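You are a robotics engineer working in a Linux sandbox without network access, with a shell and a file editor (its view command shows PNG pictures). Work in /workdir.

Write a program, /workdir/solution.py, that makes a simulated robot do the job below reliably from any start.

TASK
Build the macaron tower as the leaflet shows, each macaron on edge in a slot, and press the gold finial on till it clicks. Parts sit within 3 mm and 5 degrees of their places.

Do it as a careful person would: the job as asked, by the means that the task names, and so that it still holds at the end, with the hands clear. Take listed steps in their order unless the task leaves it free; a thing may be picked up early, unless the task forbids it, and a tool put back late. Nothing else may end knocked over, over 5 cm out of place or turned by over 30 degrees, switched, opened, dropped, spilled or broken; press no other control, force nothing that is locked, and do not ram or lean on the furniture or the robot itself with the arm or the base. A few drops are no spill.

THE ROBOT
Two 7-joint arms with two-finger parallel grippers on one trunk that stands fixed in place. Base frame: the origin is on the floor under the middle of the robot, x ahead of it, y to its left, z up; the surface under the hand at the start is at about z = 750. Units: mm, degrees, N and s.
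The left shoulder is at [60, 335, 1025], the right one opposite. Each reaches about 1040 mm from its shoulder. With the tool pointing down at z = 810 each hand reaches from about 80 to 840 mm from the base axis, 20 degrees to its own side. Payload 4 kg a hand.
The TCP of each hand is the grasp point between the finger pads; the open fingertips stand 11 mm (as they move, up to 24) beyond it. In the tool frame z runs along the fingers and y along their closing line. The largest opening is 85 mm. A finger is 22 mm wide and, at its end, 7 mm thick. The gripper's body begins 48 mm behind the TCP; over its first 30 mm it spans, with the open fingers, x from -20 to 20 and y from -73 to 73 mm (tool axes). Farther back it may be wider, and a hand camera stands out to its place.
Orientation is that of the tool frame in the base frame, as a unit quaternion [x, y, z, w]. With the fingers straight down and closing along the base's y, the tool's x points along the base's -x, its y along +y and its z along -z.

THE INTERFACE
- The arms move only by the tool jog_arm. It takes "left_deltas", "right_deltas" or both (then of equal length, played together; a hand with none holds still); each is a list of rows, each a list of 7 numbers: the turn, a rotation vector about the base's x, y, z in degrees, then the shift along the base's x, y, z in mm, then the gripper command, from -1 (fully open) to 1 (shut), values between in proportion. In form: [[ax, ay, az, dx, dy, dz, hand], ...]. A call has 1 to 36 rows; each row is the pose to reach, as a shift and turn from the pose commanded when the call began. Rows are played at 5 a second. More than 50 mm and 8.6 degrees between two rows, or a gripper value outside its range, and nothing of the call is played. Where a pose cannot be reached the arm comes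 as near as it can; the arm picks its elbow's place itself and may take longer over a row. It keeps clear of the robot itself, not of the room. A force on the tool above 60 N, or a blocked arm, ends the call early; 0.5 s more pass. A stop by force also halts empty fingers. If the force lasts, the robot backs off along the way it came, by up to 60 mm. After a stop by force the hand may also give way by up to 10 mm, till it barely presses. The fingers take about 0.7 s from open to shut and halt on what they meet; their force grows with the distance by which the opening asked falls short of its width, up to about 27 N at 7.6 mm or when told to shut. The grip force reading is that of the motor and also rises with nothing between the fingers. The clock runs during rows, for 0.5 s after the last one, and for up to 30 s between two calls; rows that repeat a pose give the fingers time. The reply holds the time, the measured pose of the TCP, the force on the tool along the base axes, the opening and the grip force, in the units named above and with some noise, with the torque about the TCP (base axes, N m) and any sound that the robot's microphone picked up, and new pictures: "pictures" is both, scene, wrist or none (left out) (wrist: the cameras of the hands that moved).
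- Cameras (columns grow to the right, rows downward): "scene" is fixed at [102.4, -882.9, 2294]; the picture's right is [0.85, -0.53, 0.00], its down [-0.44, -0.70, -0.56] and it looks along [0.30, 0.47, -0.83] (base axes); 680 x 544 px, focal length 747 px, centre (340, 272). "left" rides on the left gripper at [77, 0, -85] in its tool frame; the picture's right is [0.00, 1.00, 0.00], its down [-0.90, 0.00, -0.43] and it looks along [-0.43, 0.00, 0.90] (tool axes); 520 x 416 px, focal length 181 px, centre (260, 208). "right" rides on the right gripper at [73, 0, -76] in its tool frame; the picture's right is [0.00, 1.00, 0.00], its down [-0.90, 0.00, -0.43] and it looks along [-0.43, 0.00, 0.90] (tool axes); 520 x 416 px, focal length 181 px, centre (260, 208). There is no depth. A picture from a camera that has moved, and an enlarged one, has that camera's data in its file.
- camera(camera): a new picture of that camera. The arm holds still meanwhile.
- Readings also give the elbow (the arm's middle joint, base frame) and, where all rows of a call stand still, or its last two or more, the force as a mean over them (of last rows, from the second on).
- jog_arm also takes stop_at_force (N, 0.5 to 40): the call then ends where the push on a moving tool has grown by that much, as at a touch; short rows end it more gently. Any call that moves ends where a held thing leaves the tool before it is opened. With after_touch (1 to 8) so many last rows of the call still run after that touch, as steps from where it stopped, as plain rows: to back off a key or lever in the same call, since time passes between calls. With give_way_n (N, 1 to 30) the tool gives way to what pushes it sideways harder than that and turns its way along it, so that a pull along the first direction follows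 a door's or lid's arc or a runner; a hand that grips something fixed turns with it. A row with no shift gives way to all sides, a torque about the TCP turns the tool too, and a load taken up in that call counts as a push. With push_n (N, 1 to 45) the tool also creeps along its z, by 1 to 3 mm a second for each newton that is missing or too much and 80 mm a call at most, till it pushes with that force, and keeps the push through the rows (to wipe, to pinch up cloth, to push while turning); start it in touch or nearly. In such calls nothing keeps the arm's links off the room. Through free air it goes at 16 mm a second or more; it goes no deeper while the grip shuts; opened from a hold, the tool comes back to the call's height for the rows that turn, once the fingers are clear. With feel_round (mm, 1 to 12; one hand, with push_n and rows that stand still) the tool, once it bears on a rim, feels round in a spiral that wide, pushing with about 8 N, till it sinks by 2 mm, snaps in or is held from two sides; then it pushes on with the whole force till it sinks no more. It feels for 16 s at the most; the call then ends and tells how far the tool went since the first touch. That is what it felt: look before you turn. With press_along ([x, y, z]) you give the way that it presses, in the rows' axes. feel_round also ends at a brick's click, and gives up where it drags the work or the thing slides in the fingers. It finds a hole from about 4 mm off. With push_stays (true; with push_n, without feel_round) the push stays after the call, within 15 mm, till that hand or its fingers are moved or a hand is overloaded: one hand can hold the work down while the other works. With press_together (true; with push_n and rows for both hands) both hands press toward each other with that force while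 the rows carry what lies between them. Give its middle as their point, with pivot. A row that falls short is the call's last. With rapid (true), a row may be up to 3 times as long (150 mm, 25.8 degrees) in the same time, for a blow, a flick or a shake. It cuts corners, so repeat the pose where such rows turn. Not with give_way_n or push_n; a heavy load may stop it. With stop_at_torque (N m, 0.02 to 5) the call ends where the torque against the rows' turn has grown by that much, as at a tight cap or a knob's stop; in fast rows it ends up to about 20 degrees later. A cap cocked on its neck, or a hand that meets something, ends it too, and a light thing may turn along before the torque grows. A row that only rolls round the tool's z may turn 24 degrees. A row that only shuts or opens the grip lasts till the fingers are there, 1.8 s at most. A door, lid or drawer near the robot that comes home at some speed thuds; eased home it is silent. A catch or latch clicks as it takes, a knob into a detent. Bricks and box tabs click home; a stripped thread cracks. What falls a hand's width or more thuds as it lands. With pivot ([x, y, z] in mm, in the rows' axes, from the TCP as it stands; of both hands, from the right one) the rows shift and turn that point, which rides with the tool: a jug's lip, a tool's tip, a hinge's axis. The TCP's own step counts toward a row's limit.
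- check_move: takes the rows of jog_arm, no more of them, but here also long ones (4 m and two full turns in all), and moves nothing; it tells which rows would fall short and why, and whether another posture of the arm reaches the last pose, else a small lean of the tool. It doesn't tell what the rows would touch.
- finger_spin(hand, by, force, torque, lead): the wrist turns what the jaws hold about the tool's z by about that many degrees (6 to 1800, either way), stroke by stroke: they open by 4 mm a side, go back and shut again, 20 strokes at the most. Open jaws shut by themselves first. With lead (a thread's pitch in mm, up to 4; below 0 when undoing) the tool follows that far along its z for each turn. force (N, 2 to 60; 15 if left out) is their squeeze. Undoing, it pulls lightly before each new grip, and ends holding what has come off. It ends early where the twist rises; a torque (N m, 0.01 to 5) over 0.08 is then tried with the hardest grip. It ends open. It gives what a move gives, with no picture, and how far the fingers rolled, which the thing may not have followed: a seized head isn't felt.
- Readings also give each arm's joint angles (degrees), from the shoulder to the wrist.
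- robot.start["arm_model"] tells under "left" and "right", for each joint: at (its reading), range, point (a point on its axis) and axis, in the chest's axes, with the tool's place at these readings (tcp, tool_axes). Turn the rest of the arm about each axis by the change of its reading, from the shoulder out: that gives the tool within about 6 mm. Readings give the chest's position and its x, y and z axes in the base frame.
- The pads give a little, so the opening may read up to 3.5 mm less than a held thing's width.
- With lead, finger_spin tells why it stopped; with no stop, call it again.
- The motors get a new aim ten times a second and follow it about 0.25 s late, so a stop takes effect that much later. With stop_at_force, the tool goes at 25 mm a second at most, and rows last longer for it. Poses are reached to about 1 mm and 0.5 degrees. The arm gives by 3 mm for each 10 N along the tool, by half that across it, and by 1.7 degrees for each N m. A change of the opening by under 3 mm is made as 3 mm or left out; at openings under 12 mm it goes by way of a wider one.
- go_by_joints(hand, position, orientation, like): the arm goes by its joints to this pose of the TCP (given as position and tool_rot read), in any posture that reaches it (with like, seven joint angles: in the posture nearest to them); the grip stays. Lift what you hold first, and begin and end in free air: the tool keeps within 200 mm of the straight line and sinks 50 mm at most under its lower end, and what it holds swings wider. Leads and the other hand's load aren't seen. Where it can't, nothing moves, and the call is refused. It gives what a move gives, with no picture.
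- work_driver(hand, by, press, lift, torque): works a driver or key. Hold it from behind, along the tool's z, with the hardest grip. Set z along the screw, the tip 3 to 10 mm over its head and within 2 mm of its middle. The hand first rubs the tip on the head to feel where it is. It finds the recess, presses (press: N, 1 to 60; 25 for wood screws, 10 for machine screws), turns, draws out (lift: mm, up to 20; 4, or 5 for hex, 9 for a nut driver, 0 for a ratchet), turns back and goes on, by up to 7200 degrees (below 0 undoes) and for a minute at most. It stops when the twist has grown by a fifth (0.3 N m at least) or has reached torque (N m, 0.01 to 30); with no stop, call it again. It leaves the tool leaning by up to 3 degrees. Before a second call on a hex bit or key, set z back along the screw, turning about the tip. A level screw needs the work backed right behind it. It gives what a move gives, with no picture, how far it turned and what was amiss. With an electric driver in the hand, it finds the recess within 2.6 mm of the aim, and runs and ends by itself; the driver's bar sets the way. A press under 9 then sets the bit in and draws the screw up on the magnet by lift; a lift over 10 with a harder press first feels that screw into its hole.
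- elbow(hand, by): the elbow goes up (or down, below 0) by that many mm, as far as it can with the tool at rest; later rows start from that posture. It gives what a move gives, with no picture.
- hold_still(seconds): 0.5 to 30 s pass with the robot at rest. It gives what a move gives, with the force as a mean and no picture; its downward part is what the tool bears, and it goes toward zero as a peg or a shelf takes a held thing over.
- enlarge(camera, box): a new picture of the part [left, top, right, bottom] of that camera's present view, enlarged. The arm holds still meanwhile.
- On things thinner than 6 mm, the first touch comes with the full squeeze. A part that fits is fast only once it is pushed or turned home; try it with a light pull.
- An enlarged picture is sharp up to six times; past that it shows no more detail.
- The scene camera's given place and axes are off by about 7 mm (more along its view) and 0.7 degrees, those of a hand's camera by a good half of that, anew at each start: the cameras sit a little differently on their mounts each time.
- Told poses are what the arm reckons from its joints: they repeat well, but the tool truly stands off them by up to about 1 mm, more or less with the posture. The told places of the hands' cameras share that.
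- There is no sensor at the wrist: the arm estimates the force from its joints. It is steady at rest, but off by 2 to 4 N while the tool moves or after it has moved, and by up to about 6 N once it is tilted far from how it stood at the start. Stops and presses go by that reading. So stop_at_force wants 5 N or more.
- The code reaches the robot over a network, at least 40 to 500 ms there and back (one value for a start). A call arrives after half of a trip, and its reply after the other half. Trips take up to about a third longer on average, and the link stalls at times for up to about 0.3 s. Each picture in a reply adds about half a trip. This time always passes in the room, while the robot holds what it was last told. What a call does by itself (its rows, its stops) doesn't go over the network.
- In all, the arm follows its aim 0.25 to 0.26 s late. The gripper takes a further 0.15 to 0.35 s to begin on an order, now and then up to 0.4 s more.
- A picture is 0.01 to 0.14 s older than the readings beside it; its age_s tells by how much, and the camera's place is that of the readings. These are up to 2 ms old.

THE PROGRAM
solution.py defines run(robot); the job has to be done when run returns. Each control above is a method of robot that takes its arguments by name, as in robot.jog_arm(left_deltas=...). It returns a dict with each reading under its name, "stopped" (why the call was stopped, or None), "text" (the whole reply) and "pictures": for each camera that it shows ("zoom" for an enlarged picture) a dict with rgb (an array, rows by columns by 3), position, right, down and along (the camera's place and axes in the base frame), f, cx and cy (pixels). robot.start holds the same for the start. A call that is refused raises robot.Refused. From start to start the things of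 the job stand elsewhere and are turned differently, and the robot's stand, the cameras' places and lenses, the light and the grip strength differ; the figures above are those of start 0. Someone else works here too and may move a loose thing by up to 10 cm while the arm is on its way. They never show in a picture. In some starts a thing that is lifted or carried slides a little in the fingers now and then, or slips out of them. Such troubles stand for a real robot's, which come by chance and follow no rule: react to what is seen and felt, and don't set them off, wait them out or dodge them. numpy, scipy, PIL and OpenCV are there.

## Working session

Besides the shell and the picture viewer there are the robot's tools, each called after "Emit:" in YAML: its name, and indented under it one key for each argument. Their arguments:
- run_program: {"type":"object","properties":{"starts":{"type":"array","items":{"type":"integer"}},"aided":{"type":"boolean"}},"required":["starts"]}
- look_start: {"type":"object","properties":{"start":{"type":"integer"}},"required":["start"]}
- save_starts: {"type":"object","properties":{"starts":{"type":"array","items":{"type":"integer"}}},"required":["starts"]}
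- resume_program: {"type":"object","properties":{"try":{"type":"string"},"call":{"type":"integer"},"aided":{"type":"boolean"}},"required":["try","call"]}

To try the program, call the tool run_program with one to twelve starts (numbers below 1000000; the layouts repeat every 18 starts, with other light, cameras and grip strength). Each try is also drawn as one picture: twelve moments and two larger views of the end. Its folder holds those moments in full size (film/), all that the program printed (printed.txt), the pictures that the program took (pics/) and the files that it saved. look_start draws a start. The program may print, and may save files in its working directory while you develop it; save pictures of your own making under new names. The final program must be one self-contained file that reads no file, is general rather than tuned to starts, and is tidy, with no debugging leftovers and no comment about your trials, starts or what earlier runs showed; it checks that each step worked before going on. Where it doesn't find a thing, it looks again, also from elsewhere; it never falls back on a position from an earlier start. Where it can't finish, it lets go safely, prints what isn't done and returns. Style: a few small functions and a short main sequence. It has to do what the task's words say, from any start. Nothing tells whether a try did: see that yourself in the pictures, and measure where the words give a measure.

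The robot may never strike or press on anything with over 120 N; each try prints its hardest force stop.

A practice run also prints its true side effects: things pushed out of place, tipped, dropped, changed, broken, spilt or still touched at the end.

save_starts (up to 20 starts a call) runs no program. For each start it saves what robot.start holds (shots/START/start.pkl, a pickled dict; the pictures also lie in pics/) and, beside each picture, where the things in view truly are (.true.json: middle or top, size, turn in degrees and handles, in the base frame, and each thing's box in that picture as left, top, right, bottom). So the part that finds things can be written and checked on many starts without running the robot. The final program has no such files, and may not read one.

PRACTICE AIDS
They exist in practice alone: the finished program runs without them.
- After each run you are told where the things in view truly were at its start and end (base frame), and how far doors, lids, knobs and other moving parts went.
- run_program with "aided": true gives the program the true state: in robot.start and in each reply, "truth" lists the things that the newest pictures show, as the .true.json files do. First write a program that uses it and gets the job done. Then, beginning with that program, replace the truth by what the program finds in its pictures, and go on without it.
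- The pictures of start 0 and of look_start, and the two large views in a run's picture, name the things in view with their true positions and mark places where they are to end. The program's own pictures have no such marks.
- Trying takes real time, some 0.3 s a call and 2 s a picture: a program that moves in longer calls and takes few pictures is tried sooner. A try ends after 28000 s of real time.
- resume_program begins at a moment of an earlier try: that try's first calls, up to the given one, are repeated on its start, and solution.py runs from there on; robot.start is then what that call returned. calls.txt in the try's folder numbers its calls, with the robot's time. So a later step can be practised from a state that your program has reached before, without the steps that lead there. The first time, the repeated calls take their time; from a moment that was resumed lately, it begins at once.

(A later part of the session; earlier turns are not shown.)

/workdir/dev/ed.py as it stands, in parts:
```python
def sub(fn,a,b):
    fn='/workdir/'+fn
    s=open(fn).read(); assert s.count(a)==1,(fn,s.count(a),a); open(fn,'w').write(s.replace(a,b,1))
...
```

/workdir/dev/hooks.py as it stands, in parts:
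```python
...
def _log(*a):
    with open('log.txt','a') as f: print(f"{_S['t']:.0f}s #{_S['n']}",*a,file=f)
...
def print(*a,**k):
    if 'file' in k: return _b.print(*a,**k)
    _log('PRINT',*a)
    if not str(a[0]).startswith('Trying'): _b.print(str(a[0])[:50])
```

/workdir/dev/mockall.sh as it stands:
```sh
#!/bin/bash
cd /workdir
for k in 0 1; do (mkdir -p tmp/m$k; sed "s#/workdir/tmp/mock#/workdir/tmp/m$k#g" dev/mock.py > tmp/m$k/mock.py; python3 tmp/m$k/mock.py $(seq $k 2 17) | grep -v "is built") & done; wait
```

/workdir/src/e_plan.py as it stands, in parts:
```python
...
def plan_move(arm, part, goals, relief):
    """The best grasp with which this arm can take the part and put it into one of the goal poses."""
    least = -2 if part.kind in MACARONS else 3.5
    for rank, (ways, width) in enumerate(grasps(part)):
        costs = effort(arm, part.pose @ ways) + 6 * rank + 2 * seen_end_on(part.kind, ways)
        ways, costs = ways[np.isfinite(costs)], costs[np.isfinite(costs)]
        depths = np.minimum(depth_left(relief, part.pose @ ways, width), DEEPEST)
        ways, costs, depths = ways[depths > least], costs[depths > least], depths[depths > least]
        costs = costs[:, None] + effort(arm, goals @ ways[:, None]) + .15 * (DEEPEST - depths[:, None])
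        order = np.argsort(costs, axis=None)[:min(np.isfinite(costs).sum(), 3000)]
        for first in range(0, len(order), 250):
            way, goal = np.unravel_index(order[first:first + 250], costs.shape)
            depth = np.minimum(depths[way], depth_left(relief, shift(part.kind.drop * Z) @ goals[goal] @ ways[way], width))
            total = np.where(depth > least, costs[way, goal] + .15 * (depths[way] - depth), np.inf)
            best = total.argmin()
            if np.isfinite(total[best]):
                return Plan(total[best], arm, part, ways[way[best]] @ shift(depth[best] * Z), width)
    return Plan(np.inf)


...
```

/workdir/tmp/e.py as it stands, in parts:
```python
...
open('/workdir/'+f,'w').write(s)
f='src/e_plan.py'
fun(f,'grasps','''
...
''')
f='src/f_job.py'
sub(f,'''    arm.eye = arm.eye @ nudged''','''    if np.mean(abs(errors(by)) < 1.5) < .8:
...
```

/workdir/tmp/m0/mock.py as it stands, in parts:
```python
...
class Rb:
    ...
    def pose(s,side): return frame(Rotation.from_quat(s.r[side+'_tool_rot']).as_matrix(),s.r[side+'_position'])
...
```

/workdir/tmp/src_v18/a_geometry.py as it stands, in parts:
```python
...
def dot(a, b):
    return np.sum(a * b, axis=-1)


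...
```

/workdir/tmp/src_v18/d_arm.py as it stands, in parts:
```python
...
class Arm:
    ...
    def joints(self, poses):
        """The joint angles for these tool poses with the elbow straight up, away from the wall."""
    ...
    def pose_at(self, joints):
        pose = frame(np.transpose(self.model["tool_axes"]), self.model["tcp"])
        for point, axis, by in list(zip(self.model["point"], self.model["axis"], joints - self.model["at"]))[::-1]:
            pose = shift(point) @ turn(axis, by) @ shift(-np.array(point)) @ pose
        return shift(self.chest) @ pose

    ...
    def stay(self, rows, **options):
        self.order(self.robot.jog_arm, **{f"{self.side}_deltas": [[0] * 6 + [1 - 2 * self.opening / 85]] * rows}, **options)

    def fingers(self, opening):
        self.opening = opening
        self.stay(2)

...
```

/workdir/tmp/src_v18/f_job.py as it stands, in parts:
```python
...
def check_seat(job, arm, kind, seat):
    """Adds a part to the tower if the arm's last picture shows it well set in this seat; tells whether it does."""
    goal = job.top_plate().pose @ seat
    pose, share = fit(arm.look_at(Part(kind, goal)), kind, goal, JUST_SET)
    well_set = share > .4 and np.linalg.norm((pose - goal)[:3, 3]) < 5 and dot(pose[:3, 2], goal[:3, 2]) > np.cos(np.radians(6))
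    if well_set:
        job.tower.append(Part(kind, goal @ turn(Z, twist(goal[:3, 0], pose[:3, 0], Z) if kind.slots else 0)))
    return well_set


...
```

```bash
cd /workdir && echo "--7"; dev/lg 031_start7 538 552 m; grep "SEE.*small" runs/031_start7/log.txt | cut -c1-140; echo "--17"; dev/lg 031_start17 334 346 m; grep "SEE.*large" runs/031_start17/log.txt | cut -c1-140; dev/lg 031_start17 566 590 m
```

```text
--7
#538 FIT check_seat 0.92 49 d [ 0.3 0.3 0.3 -1.7 -1.5 -0.1] column [612.3 -48.3 874.6] tilt 2.2 az 132 | err [-0.7 1.7 0.6] tyaw -80.0 ttilt 0
#538 CHOOSE small tier right cost 0.55 seat 0 at [ 830.1 -391.7 786.4] lean 15 camz 0.26 head -5 width 15 depth 9.2
#539 jog l [ 566.2 -13.6 1015.9] F [1.0, 0.9, -3.3] gap 37.4 0.1 
#540 go_ l [ 369.7 370.5 1079.6] F [1.0, -1.6, -2.0] gap 37.4 0.0 
#541 go_ r [ 783. -387.8 1015.3] F [-0.6, 0.3, 1.1] gap 37.4 0.1 
#542 jog r [ 798.3 -388.9 926.9] F [1.9, 0.8, 0.2] gap 37.4 0.0 
#543 jog r [ 798.3 -389.1 927.1] F [1.8, 0.9, 0.5] gap 28.4 0.1 
#546 jog r [ 825. -391. 840.4] F [-0.4, 1.3, 0.9] gap 28.4 0.1 
#547 jog r [ 825.5 -391.3 817.9] F [0.0, 0.9, 1.7] gap 28.4 0.0 9 
#548 jog r [ 824.9 -391.2 801.2] F [0.4, 0.7, 1.8] gap 28.4 0.1 8 
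#548 LOWER short 0.5 off [-0.5 -0. 0.5 0. -0.1 0.2]
#549 jog r [ 825. -391.2 801.4] F [0.4, 0.6, 1.6] gap 5.0 0.0 
#550 jog r [ 825. -391.2 801.3] F [0.4, 0.5, 1.7] gap 29.2 0.0 
#550 TROUBLE the fingers missed the small tier
#550 PRINT Trying again: the fingers missed the small tier.
#551 jog r [ 783.5 -387.9 1016. ] F [-0.5, 1.7, 0.0] gap 29.2 0.0 
#552 go_ r [ 611.4 -47.9 1048. ] F [-0.8, 0.8, 0.1] gap 29.2 0.1 
124s #81 SEE 0.20 196 small tier [569.9 239.7 768.7] tilt 0.0 az 68 yaw 21.3 | err [-258.1  630.7    0.7] tyaw -135.0 ttilt 0 dyaw 6.3
134s #101 SEE 0.16 196 small tier [791.8 289.4 768.6] tilt 0.0 az -122 yaw 48.9 | err [-36.2 680.4   0.6] tyaw -135.0 ttilt 0 dyaw 33.9
146s #112 SEE 0.12 196 small tier [622.3 -15.6 768.6] tilt 0.0 az 117 yaw 16.0 | err [-205.7  375.4    0.6] tyaw -135.0 ttilt 0 dyaw 1.0
152s #122 SEE 0.90 196 small tier [ 830.1 -391.7  767.8] tilt 0.0 az 107 yaw 15.4 | err [ 2.1 -0.7 -0.2] tyaw -135.0 ttilt 0 dyaw 0.4
710s #545 SEE 0.95 194 small tier [ 829.2 -391.5  767.9] tilt 0.0 az -90 yaw 15.3 | err [ 1.2 -0.5 -0.1] tyaw -135.0 ttilt 0 dyaw 0.3
735s #564 SEE 0.16 196 small tier [603.7 -43.4 768.7] tilt 0.0 az -92 yaw 76.5 | err [-157.3  303.6    0.7] tyaw -134.0 ttilt 0 dyaw -59.5
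743s #579 SEE 0.06 196 small tier [606.4 213.9 768.6] tilt 0.0 az -80 yaw 27.5 | err [-154.6  560.9    0.6] tyaw -134.0 ttilt 0 dyaw 11.5
755s #590 SEE 0.95 74 small tier [ 763.4 -347.7  768.5] tilt 0.0 az 38 yaw 16.4 | err [ 2.4 -0.7  0.5] tyaw -134.0 ttilt 0 dyaw 0.4
768s #600 SEE 0.95 196 small tier [ 762.9 -347.6  768.4] tilt 0.0 az -69 yaw 15.8 | err [ 1.9 -0.6  0.4] tyaw -134.0 ttilt 0 dyaw -0.2
--17
#334 go_ r [ 369.4 -369.7 1080. ] F [-0.3, -0.5, -1.0] gap 37.6 0.0 
#335 go_ l [730.5 237.2 952.1] F [-2.1, 0.8, 0.1] gap 38.4 0.1 
#336 jog l [729.8 236.9 927.6] F [-1.7, -0.7, -0.1] gap 38.4 0.0 
#337 jog l [729.9 237. 928. ] F [-2.2, -0.6, -0.1] gap 28.4 0.1 
#340 jog l [744.5 226.5 839.9] F [0.1, -0.2, 0.4] gap 28.4 0.0 
#341 jog l [745.6 228. 817.4] F [-1.3, 0.2, 0.4] gap 28.4 0.1 9 
#342 jog l [745. 226.6 799.9] F [-1.4, 1.2, -0.2] gap 28.4 0.1 8 
#342 LOWER short -0.2 off [ 0. -0.5 -0.2 -0.2 -0.1 0. ]
#343 jog l [745. 226.6 799.8] F [-1.5, 1.2, -0.1] gap 5.2 0.0 
#344 jog l [745. 226.6 799.8] F [-1.5, 1.2, -0.2] gap 29.2 0.2 
#344 TROUBLE the fingers missed the large tier
#344 PRINT Trying again: the fingers missed the large tier.
#345 jog l [744.8 226.6 953. ] F [-1.9, 1.1, 0.0] gap 29.2 0.1 
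#346 go_ l [ 369.5 369.9 1079.6] F [-1.2, 0.6, 1.2] gap 29.2 0.0 
132s #80 SEE 0.85 208 large tier [748.6 225.8 767.7] tilt 0.0 az -109 yaw -1.9 | err [ 1.6 -0.2 -0.3] tyaw -92.0 ttilt 0 dyaw 0.1
472s #339 SEE 0.94 201 large tier [747.  225.8 767.7] tilt 0.0 az -87 yaw -1.8 | err [ 0.  -0.2 -0.3] tyaw -92.0 ttilt 0 dyaw 0.2
503s #360 SEE 0.86 191 large tier [774.9 279.4 767.6] tilt 0.0 az -92 yaw 0.3 | err [ 1.9  0.4 -0.4] tyaw -89.0 ttilt 0 dyaw -0.7
546s #403 SEE 0.94 203 large tier [773.6 279.2 767.6] tilt 0.0 az -85 yaw 0.4 | err [ 0.6  0.2 -0.4] tyaw -89.0 ttilt 0 dyaw -0.6
#566 jog l [627.4 -13. 916.2] F [-1.4, 1.1, -0.7] gap 37.6 0.0 
#567 jog l [629.3 -0.4 997.6] F [-1.3, 1.0, 1.4] gap 37.6 0.0 
#569 FIT check_seat 0.87 86 d [-0.9 -1.9 0.3 -0. -0.4 0. ] teal [625.8 -17.8 847.9] tilt 89.6 az -7 | err [-0.2 0.2 -0.1] tyaw -97.0 ttilt 90
#569 CHOOSE column left cost 0.24 seat 0 at [612.1 332.8 776. ] lean 10 camz 0.17 head 59 width 26 depth 10.0
#570 go_ l [605.8 322.7 983.2] F [0.3, -0.2, 0.5] gap 37.6 0.1 
#571 jog l [606.2 322.3 863.3] F [-1.6, 1.5, 0.1] gap 37.6 0.1 
#572 jog l [606.1 322.4 863.2] F [-1.3, 1.1, 0.6] gap 40.8 0.1 
#575 jog l [610.8 331. 829.2] F [-1.2, 1.4, 1.7] gap 40.8 0.0 
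#576 jog l [609.2 331.2 806.9] F [0.0, 1.0, 0.6] gap 40.8 0.1 9 
#577 jog l [610.1 330.5 789.5] F [-1.0, 2.0, 2.4] gap 40.8 0.0 8 
#577 LOWER short 0.0 off [ 0.1 -0.6 0. 0.1 0.1 0.2]
#578 jog l [610.2 330.6 789.9] F [-0.9, 1.7, 2.5] gap 25.6 24.4 
#579 jog l [610.2 331.1 835.2] F [-1.3, 1.4, 0.2] gap 14.4 0.1 stopped in row 5 (left hand): the held thing left the tool; the commanded pose is now the measured one {'st
#581 FIT check_grip 0.03 24 d [-2.7 -0. -3.2 0. 6.3 0. ] column [609.5 330.9 824.5] tilt 6.3 az -125 | err [ 3.5 -5.1 48.5] tyaw -89.0 ttilt 0
#581 TROUBLE the column slipped out of the fingers
#581 PRINT Trying again: the column slipped out of the fingers.
#582 jog l [609.7 331. 983.4] F [-0.5, 0.8, -0.1] gap 17.6 0.1 
#583 go_ l [ 369.7 370.3 1080.1] F [-0.5, 0.7, 0.5] gap 17.6 0.1 
#584 go_ r [ 619.7 -70.5 1047. ] F [-1.2, -0.4, -0.4] gap 37.6 0.2 
#586 FIT check_seat 0.00 54 d [0. 0. 0. 0. 0. 0.] column [620.2 -70.6 874. ] tilt 0.2 az -82 | err [ 0.2 -0.6 63. ] tyaw -12.0 ttilt 0
#588 FIT check_tower 0.89 172 d [ 0.8 -0.8 -0.1 0. -0. 0.3] large tier [621. -71.2 841.8] tilt 0.2 az -84 yaw 173.6 | err [ 1. -1.2 -0.2] tyaw -97.0 ttilt 0 dyaw 0.6
#589 FIT review_tower 0.74 87 d [ 1.7 -0.2 0. 0.4 0.1 -0.5] teal [568.1 -65.3 847.5] tilt 89.5 az 83 | err [ 1.1 -1.3 -0.5] tyaw -7.0 ttilt 90
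#590 FIT review_tower 0.80 88 d [ 0.4 -0.4 0.2 0.1 0.7 0.4] teal [ 615.3 -126.3 847.4] tilt 89.2 az 174 | err [ 1.3 -1.3 -0.6] tyaw 84.0 ttilt 90
```

```bash
cd /workdir && grep -h "finial" runs/031_start6/log.txt | grep -E "SEE|CHOOSE|FIT" | cut -c1-170; grep -h "CHOOSE finial" runs/03[01]*/log.txt | cut -d' ' -f3- | cut -c1-130; python3 dev/rp.py 031_start6 647,687,692 3
```

```text
149s #119 SEE 0.95 81 finial [ 620.5 -375.6  764.6] tilt 86.0 az -34
833s #642 CHOOSE finial right cost 5.99 seat 0 at [ 631.7 -383.1  765.5] lean 26 camz -0.44 head -34 width 31 depth 3.9 cpu 0.1
842s #647 SEE 1.00 80 finial [ 619.6 -374.9  764.6] tilt 86.0 az -33
863s #658 FIT check_seat 0.00 50 d [0. 0. 0. 0. 0. 0.] finial [655.7  44.9 940.8] tilt 0.2 az -115
883s #671 SEE 0.90 68 finial [ 568.6 -388.1  764.6] tilt 86.0 az -143
887s #675 SEE 0.95 84 finial [ 568.7 -388.5  764.6] tilt 86.0 az -142
887s #675 CHOOSE finial right cost 2.89 seat 0 at [ 558.  -396.8  765.5] lean 36 camz 0.59 head 38 width 31 depth 10.0 cpu 0.1
895s #680 SEE 0.95 87 finial [ 569.2 -388.6  764.6] tilt 86.0 az -142
905s #687 FIT check_grip 0.92 76 d [-0.2  0.3  0.3 -0.4 -0.8  0.5] finial [ 569.2 -388.3  809.4] tilt 85.0 az -143
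921s #692 FIT check_grip 0.00 63 d [-0.  0.  0.  0.  0.  0.] finial [448.9  -4.5 917.6] tilt 0.3 az -85
932s #697 FIT check_seat 0.00 50 d [0. 0. 0. 0. 0. 0.] finial [654.7  43.5 940.6] tilt 0.2 az -118
940s #705 SEE 1.00 91 finial [418.3  66.6 764.6] tilt 86.0 az -78
956s #712 CHOOSE finial right cost 2.18 seat 0 at [421.   53.4 765.5] lean 46 camz 0.72 head 102 width 31 depth 9.9 cpu 0.0
964s #717 SEE 0.95 87 finial [419.6  68.3 764.6] tilt 86.0 az -78
974s #724 FIT check_grip 0.92 73 d [ 0.4  0.3 -0.3 -0.2 -1.5  0.1] finial [419.8  68.5 809.6] tilt 84.4 az -79
991s #731 FIT check_grip 0.90 72 d [-0.9 -0.5 -0.4  1.4  0.6 -1.1] finial [ 649.7   -6.  1013.4] tilt 1.5 az 173
995s #735 FIT check_grip 0.90 73 d [-0.2 -0.1 -0.  -0.1  0.3  0.1] finial [656.2  46.2 969.2] tilt 0.1 az 68
1004s #742 FIT check_seat 0.94 84 d [ 0.3  1.1  0.9 -1.6  0.2  0.1] finial [656.1  46.4 941.5] tilt 1.4 az 86
CHOOSE finial right cost 3.07 seat 0 at [ 603.5 -433.9  765.5] lean 36 camz 0.59 head 16 width 31 depth 10.0 cpu 0.1
CHOOSE finial right cost 0.31 seat 0 at [448.4  -4.9 792.5] lean 10 camz 0.17 head 100 width 31 depth 10.0 cpu 0.2
CHOOSE finial left cost 2.87 seat 0 at [ 452.9 -244.   765.5] lean 31 camz 0.52 head 18 width 31 depth 8.6 cpu 0.1
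CHOOSE finial left cost 0.77 seat 0 at [448.4  -4.9 792.5] lean 30 camz -0.50 head 40 width 31 depth 10.0 cpu 0.2
CHOOSE finial right cost 0.16 seat 0 at [ 463.9 -348.4  765.5] lean 9 camz -0.16 head -1 width 31 depth 10.0 cpu 0.1
CHOOSE finial left cost 2.79 seat 0 at [448.4  -4.9 765.5] lean 31 camz 0.52 head -0 width 31 depth 8.6 cpu 0.1
CHOOSE finial left cost 0.33 seat 0 at [448.4  -4.9 792.5] lean 10 camz 0.17 head -100 width 31 depth 10.0 cpu 0.2
CHOOSE finial left cost 2.07 seat 0 at [ 424.2 -120.   765.5] lean 46 camz 0.72 head -159 width 31 depth 9.7 cpu 0.0
CHOOSE finial right cost 2.32 seat 0 at [517.1   6.  765.5] lean 46 camz 0.72 head -43 width 31 depth 9.7 cpu 0.0
CHOOSE finial right cost 1.42 seat 0 at [ 626.5 -366.6  765.5] lean 41 camz 0.66 head -85 width 31 depth 10.0 cpu 0.1
CHOOSE finial left cost 0.38 seat 0 at [448.4  -4.9 792.5] lean 10 camz 0.17 head -100 width 31 depth 10.0 cpu 0.2
CHOOSE finial right cost 0.24 seat 0 at [ 692.2 -210.6  765.5] lean 1 camz 0.02 head 17 width 31 depth 9.7 cpu 0.1
CHOOSE finial left cost 2.90 seat 0 at [409.7  84.  765.5] lean 46 camz 0.72 head 60 width 31 depth 9.7 cpu 0.0
CHOOSE finial right cost 2.03 seat 0 at [ 670.3 -533.9  765.5] lean 46 camz 0.72 head 18 width 31 depth 9.9 cpu 0.0
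CHOOSE finial right cost 6.75 seat 0 at [ 885.3 -376.3  765.5] lean 25 camz 0.42 head 4 width 58 depth 8.5 cpu 0.1
CHOOSE finial left cost 2.65 seat 0 at [448.4  -4.9 765.5] lean 46 camz 0.72 head 60 width 31 depth 9.9 cpu 0.0
CHOOSE finial right cost 2.44 seat 0 at [ 592.5 -412.1  765.5] lean 36 camz 0.59 head 118 width 31 depth 10.0 cpu 0.1
CHOOSE finial right cost 0.29 seat 0 at [429.   -4.9 792.5] lean 10 camz 0.17 head 110 width 31 depth 10.0 cpu 0.2
CHOOSE finial right cost 0.23 seat 0 at [ 687.7 -222.6  765.5] lean 9 camz -0.16 head -91 width 31 depth 10.0 cpu 0.2
CHOOSE finial left cost 2.91 seat 0 at [448.4  -4.9 765.5] lean 46 camz 0.72 head 40 width 31 depth 9.9 cpu 0.0
CHOOSE finial right cost 0.12 seat 0 at [ 579.2 -481.5  765.5] lean 4 camz -0.07 head -6 width 31 depth 10.0 cpu 0.2
CHOOSE finial left cost 2.91 seat 0 at [448.4  -4.9 765.5] lean 46 camz 0.72 head 40 width 31 depth 9.9 cpu 0.0
CHOOSE finial left cost 7.92 seat 0 at [ 815.5 -100.2  765.5] lean 30 camz 0.50 head -36 width 58 depth 7.8 cpu 0.1
CHOOSE finial right cost 3.22 seat 0 at [400.   -4.9 765.5] lean 31 camz 0.52 head -20 width 31 depth 8.6 cpu 0.1
CHOOSE finial right cost 0.31 seat 0 at [400.   -4.9 792.5] lean 5 camz 0.09 head 110 width 31 depth 10.0 cpu 0.2
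CHOOSE finial right cost 5.99 seat 0 at [ 631.7 -383.1  765.5] lean 26 camz -0.44 head -34 width 31 depth 3.9 cpu 0.1
CHOOSE finial right cost 2.89 seat 0 at [ 558.  -396.8  765.5] lean 36 camz 0.59 head 38 width 31 depth 10.0 cpu 0.1
CHOOSE finial right cost 2.18 seat 0 at [421.   53.4 765.5] lean 46 camz 0.72 head 102 width 31 depth 9.9 cpu 0.0
CHOOSE finial right cost 0.20 seat 0 at [ 657.5 -396.4  765.5] lean 1 camz -0.02 head 41 width 31 depth 10.0 cpu 0.2
CHOOSE finial right cost 2.56 seat 0 at [448.4  -4.9 765.5] lean 46 camz 0.72 head -60 width 31 depth 9.9 cpu 0.0
CHOOSE finial right cost 0.84 seat 0 at [ 762.5 -200.3  765.5] lean 14 camz -0.24 head 115 width 31 depth 10.0 cpu 0.2
CHOOSE finial left cost 3.10 seat 0 at [429.   14.8 765.5] lean 46 camz 0.72 head 40 width 31 depth 9.9 cpu 0.0
```

View /workdir/tmp/a.png

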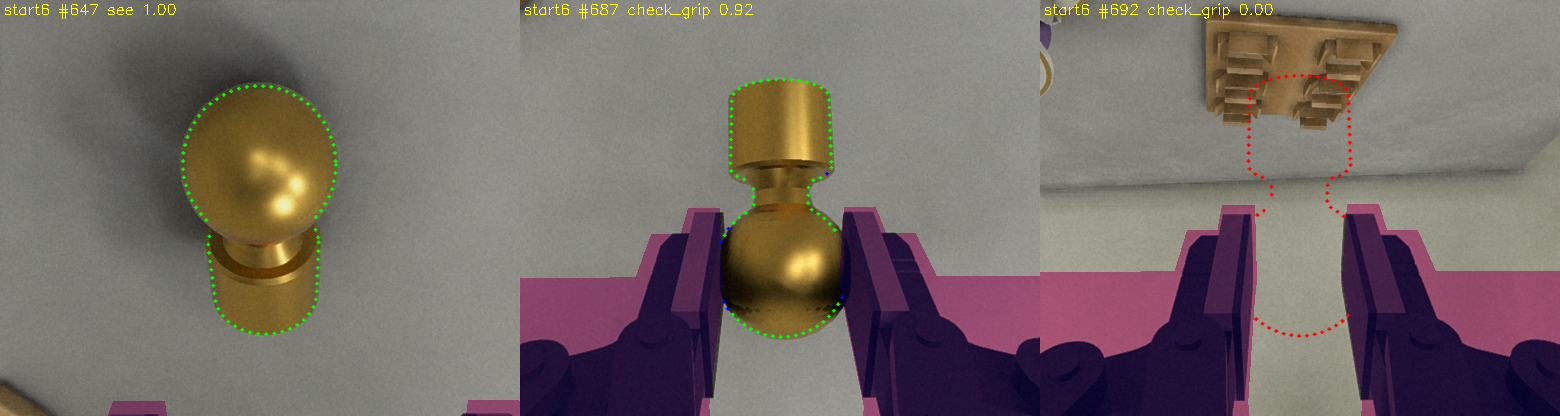

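```bash
cd /workdir && python3 dev/rp.py 031_start3 310,317,320 3; grep -h "FIT check_seat" runs/03[01]*/log.txt | grep -E "column|finial" | awk '$5>0.3' | sed -E 's/.*check_seat ([0-9.]+).*\] (column|finial).*tilt ([0-9.]+) az.*/\2 \1 \3/' | sort -k3 -n -r | head -8 | tr '\n' ';'; echo; grep -h "FIT check_seat" runs/03[01]*/log.txt | awk '$5>0.05{print $5}' | sort -n | head -12 | tr '\n' ' '; grep -h REFUSED runs/031_start15/log.txt | cut -c1-260
```

```text
column 0.88 8.2;column 1.00 4.6;column 0.77 3.8;column 1.00 2.8;finial 1.00 2.5;column 0.92 2.2;finial 0.94 1.4;finial 0.93 1.4;
0.27 0.33 0.50 0.61 0.63 0.66 0.66 0.67 0.67 0.69 0.70 0.70 752s #652 REFUSED go_by_joints it found no way there; nothing moved {'position': array([ 572., -430., 1047.]), 'like': array([-23.,  54.,   0.,  32., -25., 121., 134.])}
756s #654 REFUSED go_by_joints it found no way there; nothing moved {'position': array([ 572., -430., 1047.]), 'like': array([-23.,  54.,   0.,  32., -25., 121., 134.])}
758s #656 REFUSED go_by_joints it found no way there; nothing moved {'position': array([ 572., -430., 1047.]), 'like': array([-23.,  54.,   0.,  32., -25., 121., 134.])}
```

View /workdir/tmp/a.png

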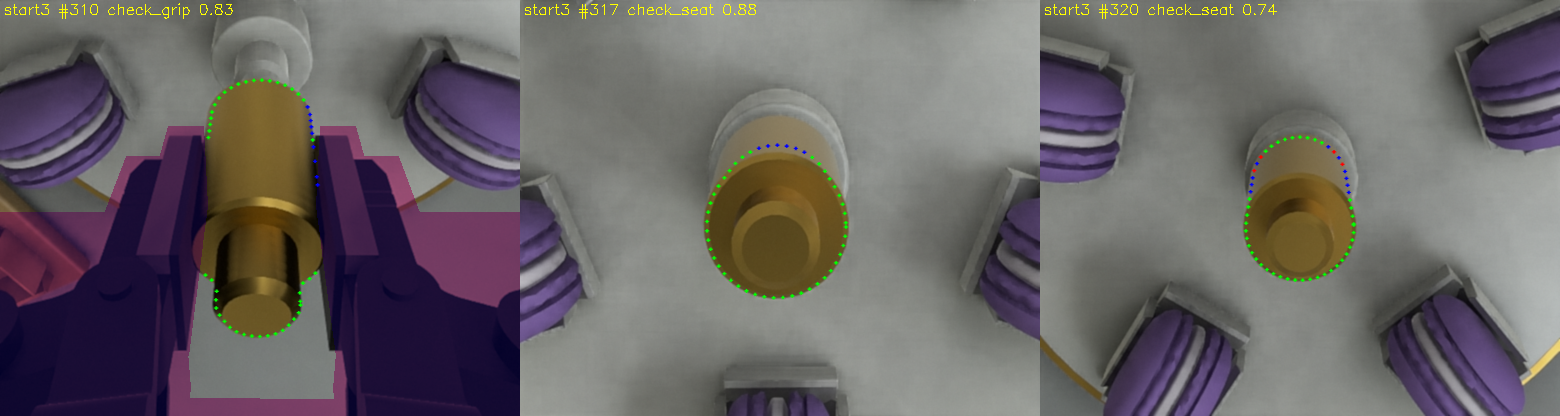

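```bash
cd /workdir && grep -H "FIT check_seat" runs/03[01]*/log.txt | awk '$5>0.05 && $5<.55' | cut -c1-200; python3 - <<'E'
import sys; sys.path.insert(0,'dev')
from ed import *
sub('src/e_plan.py',"-2 if part.kind in MACARONS else 3.5","-2 if part.kind in MACARONS else 5.5")
sub('src/f_job.py','''    well_set = share > .4 and np.linalg.norm((pose - goal)[:3, 3]) < 5 and dot(pose[:3, 2], goal[:3, 2]) > np.cos(np.radians(6))
''','''    upright = dot(pose[:3, 2], goal[:3, 2]) > np.cos(np.radians(13 if kind.colour == "gold" else 6))  # gloss blurs an outline
    well_set = share > .4 and upright and np.linalg.norm((pose - goal)[:3, 3]) < 5
''')
E
cat > dev/drop.py <<'E'

# ======== induced drops (practice only) ========
_D={'rng':None,'n':0,'carry':0}
_swing=Arm.swing
def _swing2(self,pose,splits=2):
    if _D['rng'] is None:
        _D['rng']=np.random.default_rng(int(abs(self.robot.start['left_position'][0]*10))); _D['at']=set(_D['rng'].choice(np.arange(1,21),4,replace=False))
    if self.held and splits==2:
        _D['carry']+=1
        if _D['carry'] in _D['at']:
            f=_D['rng'].choice([0,.3,.6,.85,1.]); q=self.joints(self.pose)*(1-f)+self.joints(pose)*f
            if f: _swing(self,self.pose_at(q),1)
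            _log('DROP',self.held.kind.name,f,self.pose[:3,3]); held,o=self.held,self.opening; self.held=None
            self.fingers(self.gap+5); self.fingers(o); self.held=held
            self.stay(1)
    _swing(self,pose,splits)
Arm.swing=_swing2
E
dev/build.sh; dev/mockall.sh | tr '\n' ';'; dev/build.sh dev/drop.py
```

```text
runs/030_start0/log.txt:526s #344 FIT check_seat 0.33 208 d [ 6.7 -0.4 -1.4  1.  -8.4 -1.9] large tier [648.5 -14.  841.2] tilt 8.5 az -174 yaw -172.3 | err [-179.5 -337.    73.2] tyaw -88.0 ttilt 0 d
runs/031_start17/log.txt:492s #349 FIT check_seat 0.27 208 d [ 7.6 -0.4 -1.5 -1.5 -9.1  0.1] large tier [631.3 -71.1 841.1] tilt 9.2 az 172 yaw 172.8 | err [-141.7 -350.1   73.1] tyaw -89.0 ttilt 0 dy
runs/031_start7/log.txt:725s #554 FIT check_seat 0.50 196 d [11.  -0.1 -1.6 -0.  -6.4 -1.9] small tier [625.1 -48.8 904.6] tilt 6.4 az 180 yaw 179.3 | err [-135.9  298.2  136.6] tyaw -134.0 ttilt 0 dy
1131 solution.py
1 calls 597 picks 19 troubles 0 ;3 calls 596 picks 19 troubles 0 ;5 calls 575 picks 18 troubles 0 ;7 calls 598 picks 19 troubles 0 ;9 calls 574 picks 18 troubles 0 ;11 calls 584 picks 18 troubles 0 ;13 calls 606 picks 19 troubles 0 ;15 calls 603 picks 19 troubles 0 ;17 calls 599 picks 19 troubles 0 ;0 calls 601 picks 19 troubles 0 ;2 calls 601 picks 19 troubles 0 ;4 calls 602 picks 19 troubles 0 ;6 calls 578 picks 18 troubles 0 ;8 calls 599 picks 19 troubles 0 ;10 calls 586 picks 18 troubles 0 ;12 calls 581 picks 18 troubles 0 ;14 calls 597 picks 19 troubles 0 ;16 calls 573 picks 18 troubles 0 ;1148 solution.py
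```

Emit:
run_program:
  starts: [18,20,23,26,28,29,32,34]
  aided: true

```text
start 18: the program ran to its end; ended at 749 s after 667 calls; force stops 0; side effects: none; picture: runs/032_start18/film.png
truly, at the start (base frame, mm): tower base middle [640.0, -13.0, 773.0], turned -80.0 degrees; tower column middle [435.0, 233.0, 776.0], turned -134.0 degrees; large tier middle [768.0, 252.0, 768.0], turned -90.0 degrees; tower column middle [521.0, -397.0, 776.0], turned -154.0 degrees; small tier middle [753.0, -338.0, 768.0], turned -76.0 degrees; purple macaron middle [559.0, 274.0, 780.0], turned 3.0 degrees; purple macaron middle [483.0, -258.0, 780.0], turned 11.0 degrees; purple macaron middle [639.0, 162.0, 780.0], turned 3.0 degrees; purple macaron middle [545.0, -187.0, 780.0], turned 11.0 degrees; purple macaron middle [565.0, 158.0, 780.0], turned 3.0 degrees; teal macaron middle [556.0, -244.0, 780.0], turned 11.0 degrees; teal macaron middle [562.0, 216.0, 780.0], turned 3.0 degrees; teal macaron middle [633.0, 278.0, 780.0], turned 3.0 degrees; teal macaron middle [494.0, -315.0, 780.0], turned 11.0 degrees; white macaron middle [473.0, -201.0, 780.0], turned 11.0 degrees; white macaron middle [636.0, 220.0, 780.0], turned 3.0 degrees
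truly, at the end (base frame, mm): tower base middle [640.0, -13.0, 773.0], turned -80.0 degrees; tower column middle [435.0, 233.0, 776.0], turned -134.0 degrees; large tier middle [768.0, 252.0, 768.0], turned -90.0 degrees; tower column middle [521.0, -397.0, 776.0], turned -154.0 degrees; small tier middle [753.0, -338.0, 768.0], turned -76.0 degrees; purple macaron middle [600.0, 186.0, 773.0], turned 21.0 degrees; purple macaron middle [630.0, -82.0, 784.0], turned 82.0 degrees; purple macaron middle [608.0, 48.0, 784.0], turned -63.0 degrees; purple macaron middle [571.0, -25.0, 784.0], turned 10.0 degrees; purple macaron middle [701.0, -44.0, 784.0], turned -26.0 degrees; teal macaron middle [556.0, -244.0, 780.0], turned 11.0 degrees; teal macaron middle [561.0, 217.0, 780.0], turned 3.0 degrees; teal macaron middle [633.0, 278.0, 780.0], turned 3.0 degrees; teal macaron middle [494.0, -315.0, 780.0], turned 11.0 degrees; white macaron middle [473.0, -201.0, 780.0], turned 11.0 degrees; white macaron middle [638.0, 220.0, 780.0], turned 4.0 degrees
Stopped: no purple macaron is in sight and within

start 20: the program ran to its end; ended at 1503 s after 1289 calls; force stops 0; side effects: none; picture: runs/032_start20/film.png
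truly, at the start (base frame, mm): tower base middle [690.0, 49.0, 773.0], turned -176.0 degrees; tower column middle [523.0, 388.0, 776.0], turned 75.0 degrees; large tier middle [833.0, 389.0, 768.0], turned 18.0 degrees; tower column middle [402.0, -264.0, 776.0], turned -7.0 degrees; small tier middle [854.0, -261.0, 768.0], turned 154.0 degrees; purple macaron middle [553.0, 318.0, 780.0], turned 0.0 degrees; purple macaron middle [557.0, -190.0, 780.0], turned -33.0 degrees; purple macaron middle [627.0, 202.0, 780.0], turned 0.0 degrees; purple macaron middle [650.0, -181.0, 780.0], turned -33.0 degrees; purple macaron middle [553.0, 202.0, 780.0], turned 0.0 degrees; teal macaron middle [619.0, -229.0, 780.0], turned -33.0 degrees; teal macaron middle [553.0, 260.0, 780.0], turned 0.0 degrees; teal macaron middle [627.0, 318.0, 780.0], turned 0.0 degrees; teal macaron middle [525.0, -238.0, 780.0], turned -33.0 degrees; white macaron middle [588.0, -141.0, 780.0], turned -33.0 degrees; white macaron middle [627.0, 260.0, 780.0], turned 0.0 degrees
truly, at the end (base frame, mm): tower base middle [690.0, 49.0, 773.0], turned -176.0 degrees; tower column middle [277.0, 387.0, 763.0], turned 174.0 degrees; large tier middle [691.0, 49.0, 842.0], turned -15.0 degrees; small tier middle [854.0, -261.0, 768.0], turned 154.0 degrees; purple macaron middle [622.0, 66.0, 784.0], turned -14.0 degrees; purple macaron middle [686.0, 120.0, 784.0], turned -86.0 degrees; purple macaron middle [653.0, -9.0, 784.0], turned 58.0 degrees; teal macaron middle [705.0, 101.0, 848.0], turned 75.0 degrees; teal macaron middle [743.0, 35.0, 848.0], turned -15.0 degrees; teal macaron middle [638.0, 61.0, 848.0], turned -14.0 degrees; teal macaron middle [677.0, -2.0, 848.0], turned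 75.0 degrees; white macaron middle [588.0, -141.0, 780.0], turned -33.0 degrees; white macaron middle [627.0, 260.0, 780.0], turned 0.0 degrees; white macaron middle [588.0, -278.0, 780.0], turned -33.0 degrees; tower finial middle [527.0, -3.0, 765.0], turned -43.0 degrees; macaron rack middle [590.0, 260.0, 763.0], turned -90.0 degrees
Stopped: no column is in sight and within reach. N

start 23: the program ran to its end; ended at 1467 s after 1221 calls; force stops 0; side effects: none; picture: runs/032_start23/film.png
truly, at the start (base frame, mm): tower base middle [649.0, 0.0, 773.0], turned -86.0 degrees; tower column middle [478.0, 115.0, 776.0], turned 92.0 degrees; large tier middle [807.0, 357.0, 768.0], turned 156.0 degrees; tower column middle [727.0, -179.0, 776.0], turned -166.0 degrees; small tier middle [774.0, -359.0, 768.0], turned 1.0 degrees; purple macaron middle [569.0, 290.0, 780.0], turned -10.0 degrees; purple macaron middle [464.0, -243.0, 780.0], turned 18.0 degrees; purple macaron middle [621.0, 163.0, 780.0], turned -10.0 degrees; purple macaron middle [516.0, -165.0, 780.0], turned 18.0 degrees; purple macaron middle [548.0, 176.0, 780.0], turned -10.0 degrees; teal macaron middle [534.0, -221.0, 780.0], turned 18.0 degrees; teal macaron middle [558.0, 233.0, 780.0], turned -10.0 degrees; teal macaron middle [642.0, 277.0, 780.0], turned -10.0 degrees; teal macaron middle [481.0, -298.0, 780.0], turned 18.0 degrees; white macaron middle [446.0, -188.0, 780.0], turned 18.0 degrees; white macaron middle [631.0, 220.0, 780.0], turned -10.0 degrees
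truly, at the end (base frame, mm): tower base middle [649.0, 0.0, 773.0], turned -86.0 degrees; large tier middle [649.0, 0.0, 842.0], turned 95.0 degrees; small tier middle [650.0, 0.0, 906.0], turned 34.0 degrees; purple macaron middle [707.0, -36.0, 784.0], turned -32.0 degrees; purple macaron middle [578.0, -4.0, 784.0], turned 4.0 degrees; purple macaron middle [633.0, -66.0, 784.0], turned 76.0 degrees; teal macaron middle [654.0, -52.0, 848.0], turned 95.0 degrees; teal macaron middle [597.0, -4.0, 848.0], turned 5.0 degrees; teal macaron middle [702.0, 5.0, 848.0], turned 5.0 degrees; white macaron middle [668.0, 36.0, 912.0], turned 64.0 degrees; white macaron middle [672.0, -32.0, 912.0], turned -56.0 degrees; white macaron middle [612.0, -2.0, 912.0], turned 4.0 degrees; tower finial middle [650.0, 0.0, 941.0], turned 17.0 degrees; macaron rack middle [499.0, -231.0, 763.0], turned -72.0 degrees; macaron rack middle [595.0, 226.0, 763.0], turned -100.0 degrees
The tower is built.

start 26: the program ran to its end; ended at 853 s after 694 calls; force stops 0; side effects: none; picture: runs/032_start26/film.png
truly, at the start (base frame, mm): tower base middle [701.0, 37.0, 773.0], turned 82.0 degrees; tower column middle [410.0, 263.0, 776.0], turned -82.0 degrees; large tier middle [586.0, 476.0, 768.0], turned 12.0 degrees; tower column middle [592.0, -204.0, 776.0], turned -41.0 degrees; small tier middle [884.0, -275.0, 768.0], turned 98.0 degrees; purple macaron middle [536.0, 310.0, 780.0], turned 13.0 degrees; purple macaron middle [453.0, -69.0, 780.0], turned 9.0 degrees; purple macaron middle [635.0, 214.0, 780.0], turned 13.0 degrees; purple macaron middle [517.0, 0.0, 780.0], turned 9.0 degrees; purple macaron middle [563.0, 197.0, 780.0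], turned 13.0 degrees; teal macaron middle [526.0, -58.0, 780.0], turned 9.0 degrees; teal macaron middle [550.0, 254.0, 780.0], turned 13.0 degrees; teal macaron middle [608.0, 327.0, 780.0], turned 13.0 degrees; teal macaron middle [462.0, -127.0, 780.0], turned 9.0 degrees; white macaron middle [444.0, -12.0, 780.0], turned 9.0 degrees; white macaron middle [622.0, 271.0, 780.0], turned 13.0 degrees
truly, at the end (base frame, mm): tower base middle [701.0, 37.0, 773.0], turned 82.0 degrees; large tier middle [702.0, 37.0, 842.0], turned -63.0 degrees; tower column middle [592.0, -204.0, 776.0], turned -41.0 degrees; small tier middle [884.0, -275.0, 768.0], turned 98.0 degrees; teal macaron middle [726.0, -11.0, 848.0], turned -63.0 degrees; teal macaron middle [449.0, -103.0, 786.0], turned -171.0 degrees; white macaron middle [444.0, -11.0, 780.0], turned 9.0 degrees; white macaron middle [622.0, 271.0, 780.0], turned 13.0 degrees; white macaron middle [536.0, -113.0, 780.0], turned 9.0 degrees; tower finial middle [706.0, -206.0, 765.0], turned 16.0 degrees; macaron rack middle [586.0, 262.0, 763.0], turned -77.0 degrees
Stopped: no teal macaron is in sight and within re

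start 28: the program ran to its end; ended at 1711 s after 1186 calls; force stops 0; side effects: tw teal3 on the floor; picture: runs/032_start28/film.png
truly, at the start (base frame, mm): tower base middle [722.0, 45.0, 773.0], turned -94.0 degrees; tower column middle [639.0, 414.0, 776.0], turned 11.0 degrees; large tier middle [834.0, 386.0, 768.0], turned -86.0 degrees; tower column middle [592.0, -365.0, 776.0], turned -100.0 degrees; small tier middle [850.0, -330.0, 768.0], turned -143.0 degrees; purple macaron middle [554.0, 308.0, 780.0], turned 15.0 degrees; purple macaron middle [554.0, -213.0, 780.0], turned -3.0 degrees; purple macaron middle [655.0, 215.0, 780.0], turned 15.0 degrees; purple macaron middle [630.0, -159.0, 780.0], turned -3.0 degrees; purple macaron middle [584.0, 196.0, 780.0], turned 15.0 degrees; teal macaron middle [628.0, -217.0, 780.0], turned -3.0 degrees; teal macaron middle [569.0, 252.0, 780.0], turned 15.0 degrees; teal macaron middle [625.0, 327.0, 780.0], turned 15.0 degrees; teal macaron middle [551.0, -271.0, 780.0], turned -3.0 degrees; white macaron middle [556.0, -155.0, 780.0], turned -3.0 degrees; white macaron middle [640.0, 271.0, 780.0], turned 15.0 degrees
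truly, at the end (base frame, mm): tower base middle [722.0, 45.0, 773.0], turned -94.0 degrees; large tier middle [722.0, 45.0, 842.0], turned -94.0 degrees; tower column middle [592.0, -365.0, 776.0], turned -100.0 degrees; small tier middle [850.0, -330.0, 768.0], turned -143.0 degrees; purple macaron middle [654.0, 50.0, 784.0], turned -4.0 degrees; purple macaron middle [775.0, 2.0, 784.0], turned -40.0 degrees; purple macaron middle [697.0, -18.0, 784.0], turned 69.0 degrees; purple macaron middle [705.0, 112.0, 784.0], turned -76.0 degrees; teal macaron middle [668.0, 48.0, 848.0], turned -3.0 degrees; teal macaron middle [778.0, 42.0, 848.0], turned -4.0 degrees; teal macaron middle [719.0, -10.0, 848.0], turned 86.0 degrees; white macaron middle [556.0, -156.0, 780.0], turned -3.0 degrees; white macaron middle [640.0, 272.0, 780.0], turned 15.0 degrees; white macaron middle [625.0, -275.0, 780.0], turned -3.0 degrees; tower finial middle [465.0, -239.0, 765.0], turned 18.0 degrees; macaron rack middle [604.0, 262.0, 763.0], turned -75.0 degrees
Stopped: no teal macaron is in sight and within re

start 29: the program ran to its end; ended at 1303 s after 1089 calls; force stops 0; side effects: none; picture: runs/032_start29/film.png
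truly, at the start (base frame, mm): tower base middle [696.0, 36.0, 773.0], turned -92.0 degrees; tower column middle [815.0, 423.0, 776.0], turned -82.0 degrees; large tier middle [857.0, 292.0, 768.0], turned -89.0 degrees; tower column middle [666.0, -437.0, 776.0], turned 85.0 degrees; small tier middle [867.0, -319.0, 768.0], turned 2.0 degrees; purple macaron middle [644.0, 343.0, 780.0], turned -10.0 degrees; purple macaron middle [653.0, -180.0, 780.0], turned 0.0 degrees; purple macaron middle [697.0, 216.0, 780.0], turned -10.0 degrees; purple macaron middle [727.0, -122.0, 780.0], turned 0.0 degrees; purple macaron middle [624.0, 229.0, 780.0], turned -10.0 degrees; teal macaron middle [727.0, -180.0, 780.0], turned 0.0 degrees; teal macaron middle [634.0, 286.0, 780.0], turned -10.0 degrees; teal macaron middle [717.0, 331.0, 780.0], turned -10.0 degrees; teal macaron middle [653.0, -238.0, 780.0], turned 0.0 degrees; white macaron middle [653.0, -122.0, 780.0], turned 0.0 degrees; white macaron middle [707.0, 273.0, 780.0], turned -10.0 degrees
truly, at the end (base frame, mm): tower base middle [696.0, 36.0, 773.0], turned -92.0 degrees; tower column middle [815.0, 423.0, 776.0], turned -82.0 degrees; large tier middle [696.0, 36.0, 842.0], turned -92.0 degrees; small tier middle [867.0, -319.0, 768.0], turned 2.0 degrees; purple macaron middle [625.0, 39.0, 784.0], turned -2.0 degrees; purple macaron middle [672.0, -28.0, 784.0], turned 70.0 degrees; purple macaron middle [749.0, -6.0, 784.0], turned 143.0 degrees; teal macaron middle [728.0, -184.0, 782.0], turned 0.0 degrees; teal macaron middle [698.0, 92.0, 848.0], turned 88.0 degrees; teal macaron middle [748.0, 34.0, 848.0], turned -2.0 degrees; teal macaron middle [643.0, 38.0, 848.0], turned -2.0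 degrees; white macaron middle [653.0, -122.0, 780.0], turned 0.0 degrees; white macaron middle [707.0, 273.0, 780.0], turned -10.0 degrees; white macaron middle [727.0, -238.0, 780.0], turned 0.0 degrees; tower finial middle [552.0, -293.0, 765.0], turned 171.0 degrees
Stopped: no teal macaron is in sight and within re

start 32: the program ran to its end; ended at 1250 s after 1102 calls; force stops 0; side effects: none; picture: runs/032_start32/film.png
truly, at the start (base frame, mm): tower base middle [689.0, 98.0, 773.0], turned -92.0 degrees; tower column middle [466.0, 397.0, 776.0], turned -176.0 degrees; large tier middle [795.0, 369.0, 768.0], turned -93.0 degrees; tower column middle [809.0, -108.0, 776.0], turned 68.0 degrees; small tier middle [859.0, -227.0, 768.0], turned 166.0 degrees; purple macaron middle [550.0, 361.0, 780.0], turned 0.0 degrees; purple macaron middle [545.0, -119.0, 780.0], turned -33.0 degrees; purple macaron middle [623.0, 244.0, 780.0], turned 0.0 degrees; purple macaron middle [639.0, -111.0, 780.0], turned -33.0 degrees; purple macaron middle [549.0, 245.0, 780.0], turned 0.0 degrees; teal macaron middle [607.0, -159.0, 780.0], turned -33.0 degrees; teal macaron middle [549.0, 303.0, 780.0], turned 0.0 degrees; teal macaron middle [624.0, 360.0, 780.0], turned 0.0 degrees; teal macaron middle [513.0, -167.0, 780.0], turned -33.0 degrees; white macaron middle [577.0, -70.0, 780.0], turned -33.0 degrees; white macaron middle [623.0, 302.0, 780.0], turned 0.0 degrees
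truly, at the end (base frame, mm): tower base middle [689.0, 98.0, 773.0], turned -92.0 degrees; large tier middle [689.0, 97.0, 842.0], turned -180.0 degrees; small tier middle [689.0, 97.0, 906.0], turned 152.0 degrees; purple macaron middle [743.0, 56.0, 784.0], turned -38.0 degrees; purple macaron middle [665.0, 31.0, 784.0], turned 70.0 degrees; purple macaron middle [619.0, 101.0, 784.0], turned -2.0 degrees; teal macaron middle [633.0, 96.0, 848.0], turned 0.0 degrees; teal macaron middle [742.0, 97.0, 848.0], turned 0.0 degrees; teal macaron middle [689.0, 44.0, 848.0], turned 90.0 degrees; white macaron middle [651.0, 95.0, 912.0], turned -178.0 degrees; white macaron middle [709.0, 64.0, 912.0], turned -58.0 degrees; white macaron middle [709.0, 133.0, 912.0], turned 62.0 degrees; tower finial middle [689.0, 97.0, 941.0], turned 152.0 degrees; macaron rack middle [586.0, 302.0, 763.0], turned -90.0 degrees; macaron rack middle [576.0, -139.0, 763.0], turned -123.0 degrees
The tower is built.

start 34: the program ran to its end; ended at 726 s after 758 calls; force stops 0; side effects: none; picture: runs/032_start34/film.png
truly, at the start (base frame, mm): tower base middle [634.0, 98.0, 773.0], turned -179.0 degrees; tower column middle [549.0, 517.0, 776.0], turned -121.0 degrees; large tier middle [796.0, 486.0, 768.0], turned 113.0 degrees; tower column middle [554.0, -343.0, 776.0], turned -42.0 degrees; small tier middle [787.0, -286.0, 768.0], turned -176.0 degrees; purple macaron middle [504.0, 390.0, 780.0], turned 2.0 degrees; purple macaron middle [577.0, -154.0, 780.0], turned -12.0 degrees; purple macaron middle [583.0, 277.0, 780.0], turned 2.0 degrees; purple macaron middle [661.0, -113.0, 780.0], turned -12.0 degrees; purple macaron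 middle [509.0, 274.0, 780.0], turned 2.0 degrees; teal macaron middle [649.0, -169.0, 780.0], turned -12.0 degrees; teal macaron middle [507.0, 332.0, 780.0], turned 2.0 degrees; teal macaron middle [578.0, 393.0, 780.0], turned 2.0 degrees; teal macaron middle [565.0, -211.0, 780.0], turned -12.0 degrees; white macaron middle [588.0, -98.0, 780.0], turned -12.0 degrees; white macaron middle [581.0, 335.0, 780.0], turned 2.0 degrees
truly, at the end (base frame, mm): tower base middle [634.0, 98.0, 773.0], turned -179.0 degrees; tower column middle [549.0, 517.0, 776.0], turned -121.0 degrees; large tier middle [796.0, 486.0, 768.0], turned 113.0 degrees; tower column middle [554.0, -343.0, 776.0], turned -42.0 degrees; small tier middle [787.0, -286.0, 768.0], turned -176.0 degrees; purple macaron middle [566.0, 120.0, 784.0], turned -17.0 degrees; purple macaron middle [636.0, -85.0, 781.0], turned 9.0 degrees; purple macaron middle [676.0, 41.0, 784.0], turned -53.0 degrees; purple macaron middle [662.0, -113.0, 780.0], turned -12.0 degrees; purple macaron middle [633.0, 168.0, 784.0], turned -90.0 degrees; teal macaron middle [649.0, -169.0, 780.0], turned -12.0 degrees; teal macaron middle [507.0, 332.0, 780.0], turned 2.0 degrees; teal macaron middle [578.0, 393.0, 780.0], turned 2.0 degrees; teal macaron middle [565.0, -211.0, 780.0], turned -12.0 degrees; white macaron middle [588.0, -98.0, 780.0], turned -12.0 degrees; white macaron middle [581.0, 335.0, 780.0], turned 2.0 degrees
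Stopped: no purple macaron is in sight and within
```

```bash
cd /workdir; for s in 18 20 23 26 28 29 32 34; do echo "== $s"; grep -E "DROP|TROUBLE|SURVEY" runs/032_start$s/log.txt | sed -E 's/^[0-9]+s //; s/ macaron//g; s/ cpu.*//; s/TROUBLE //; s/SURVEY missing/miss/; s/ out of the fingers//; s/ is in sight and within reach//' | grep -v "miss \[\]" | grep -v slipped | awk '{k=$2$3$4; if(k!=p && k!=pp) print; pp=p; p=k}' | tr '\n' ';' | cut -c1-600; echo; done
python3 - <<'E'
from PIL import Image
import glob
ims=[]
for s in (18,26,29,34):
    fs=sorted(glob.glob(f'runs/032_start{s}/film/*.png')); print(fs[-3:])
E
```

```text
== 18
#139 DROP purple 0.3 [593.  204.9 936.9];#339 no purple;

== 20
#182 DROP purple 0.6 [624.1 -84.6 935.8];#307 DROP purple 0.0 [553.8 201.4 934.7];#500 DROP column 0.0 [522.  386.5 934.7];#595 miss ['column'];#791 no column;

== 23
#140 DROP purple 1.0 [628.5  52.3 935.1];#415 DROP column 1.0 [593.1 -42.3 935. ];#482 the fingers met something on the way to the column;#576 the column is not in its place;#643 the fingers missed the large tier;#847 DROP teal 0.0 [ 479.7 -297.5  983.4];#1008 DROP white 0.0 [ 550.  -274.6 1039.9];

== 26
#476 DROP teal 1.0 [616.5  -5.4 982.8];#516 no teal;

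== 28
#210 DROP purple 0.85 [680.6 -48.7 936.8];#495 DROP teal 0.0 [569.1 252.4 983.6];#576 DROP teal 1.0 [628.4  48.9 982.8];#661 miss ['teal'];#729 no teal;

== 29
#176 DROP purple 0.85 [674.1 113.3 935. ];#335 no purple;#488 DROP purple 0.6 [521.9   2.9 913.6];#569 DROP purple 0.85 [601.4 -43.8 945.2];#850 DROP teal 0.0 [ 724.9 -180.4  981.8];#894 no teal;

== 32
#133 DROP purple 0.0 [622.4 242.1 935.8];#245 DROP purple 0.3 [584.5 202.  937.3];#453 DROP column 1.0 [689.  102.  934.7];#522 the fingers missed the large tier;#688 DROP teal 0.6 [587.6 -18.5 985.4];

== 34
#175 DROP purple 0.6 [597.8 -33.4 935.1];#293 DROP purple 0.0 [508.  274.3 935.7];#396 no purple;

['runs/032_start18/film/09_517s.png', 'runs/032_start18/film/10_638s.png', 'runs/032_start18/film/11_749s.png']
['runs/032_start26/film/09_565s.png', 'runs/032_start26/film/10_780s.png', 'runs/032_start26/film/11_853s.png']
['runs/032_start29/film/09_950s.png', 'runs/032_start29/film/10_1117s.png', 'runs/032_start29/film/11_1303s.png']
['runs/032_start34/film/09_447s.png', 'runs/032_start34/film/10_588s.png', 'runs/032_start34/film/11_726s.png']
```

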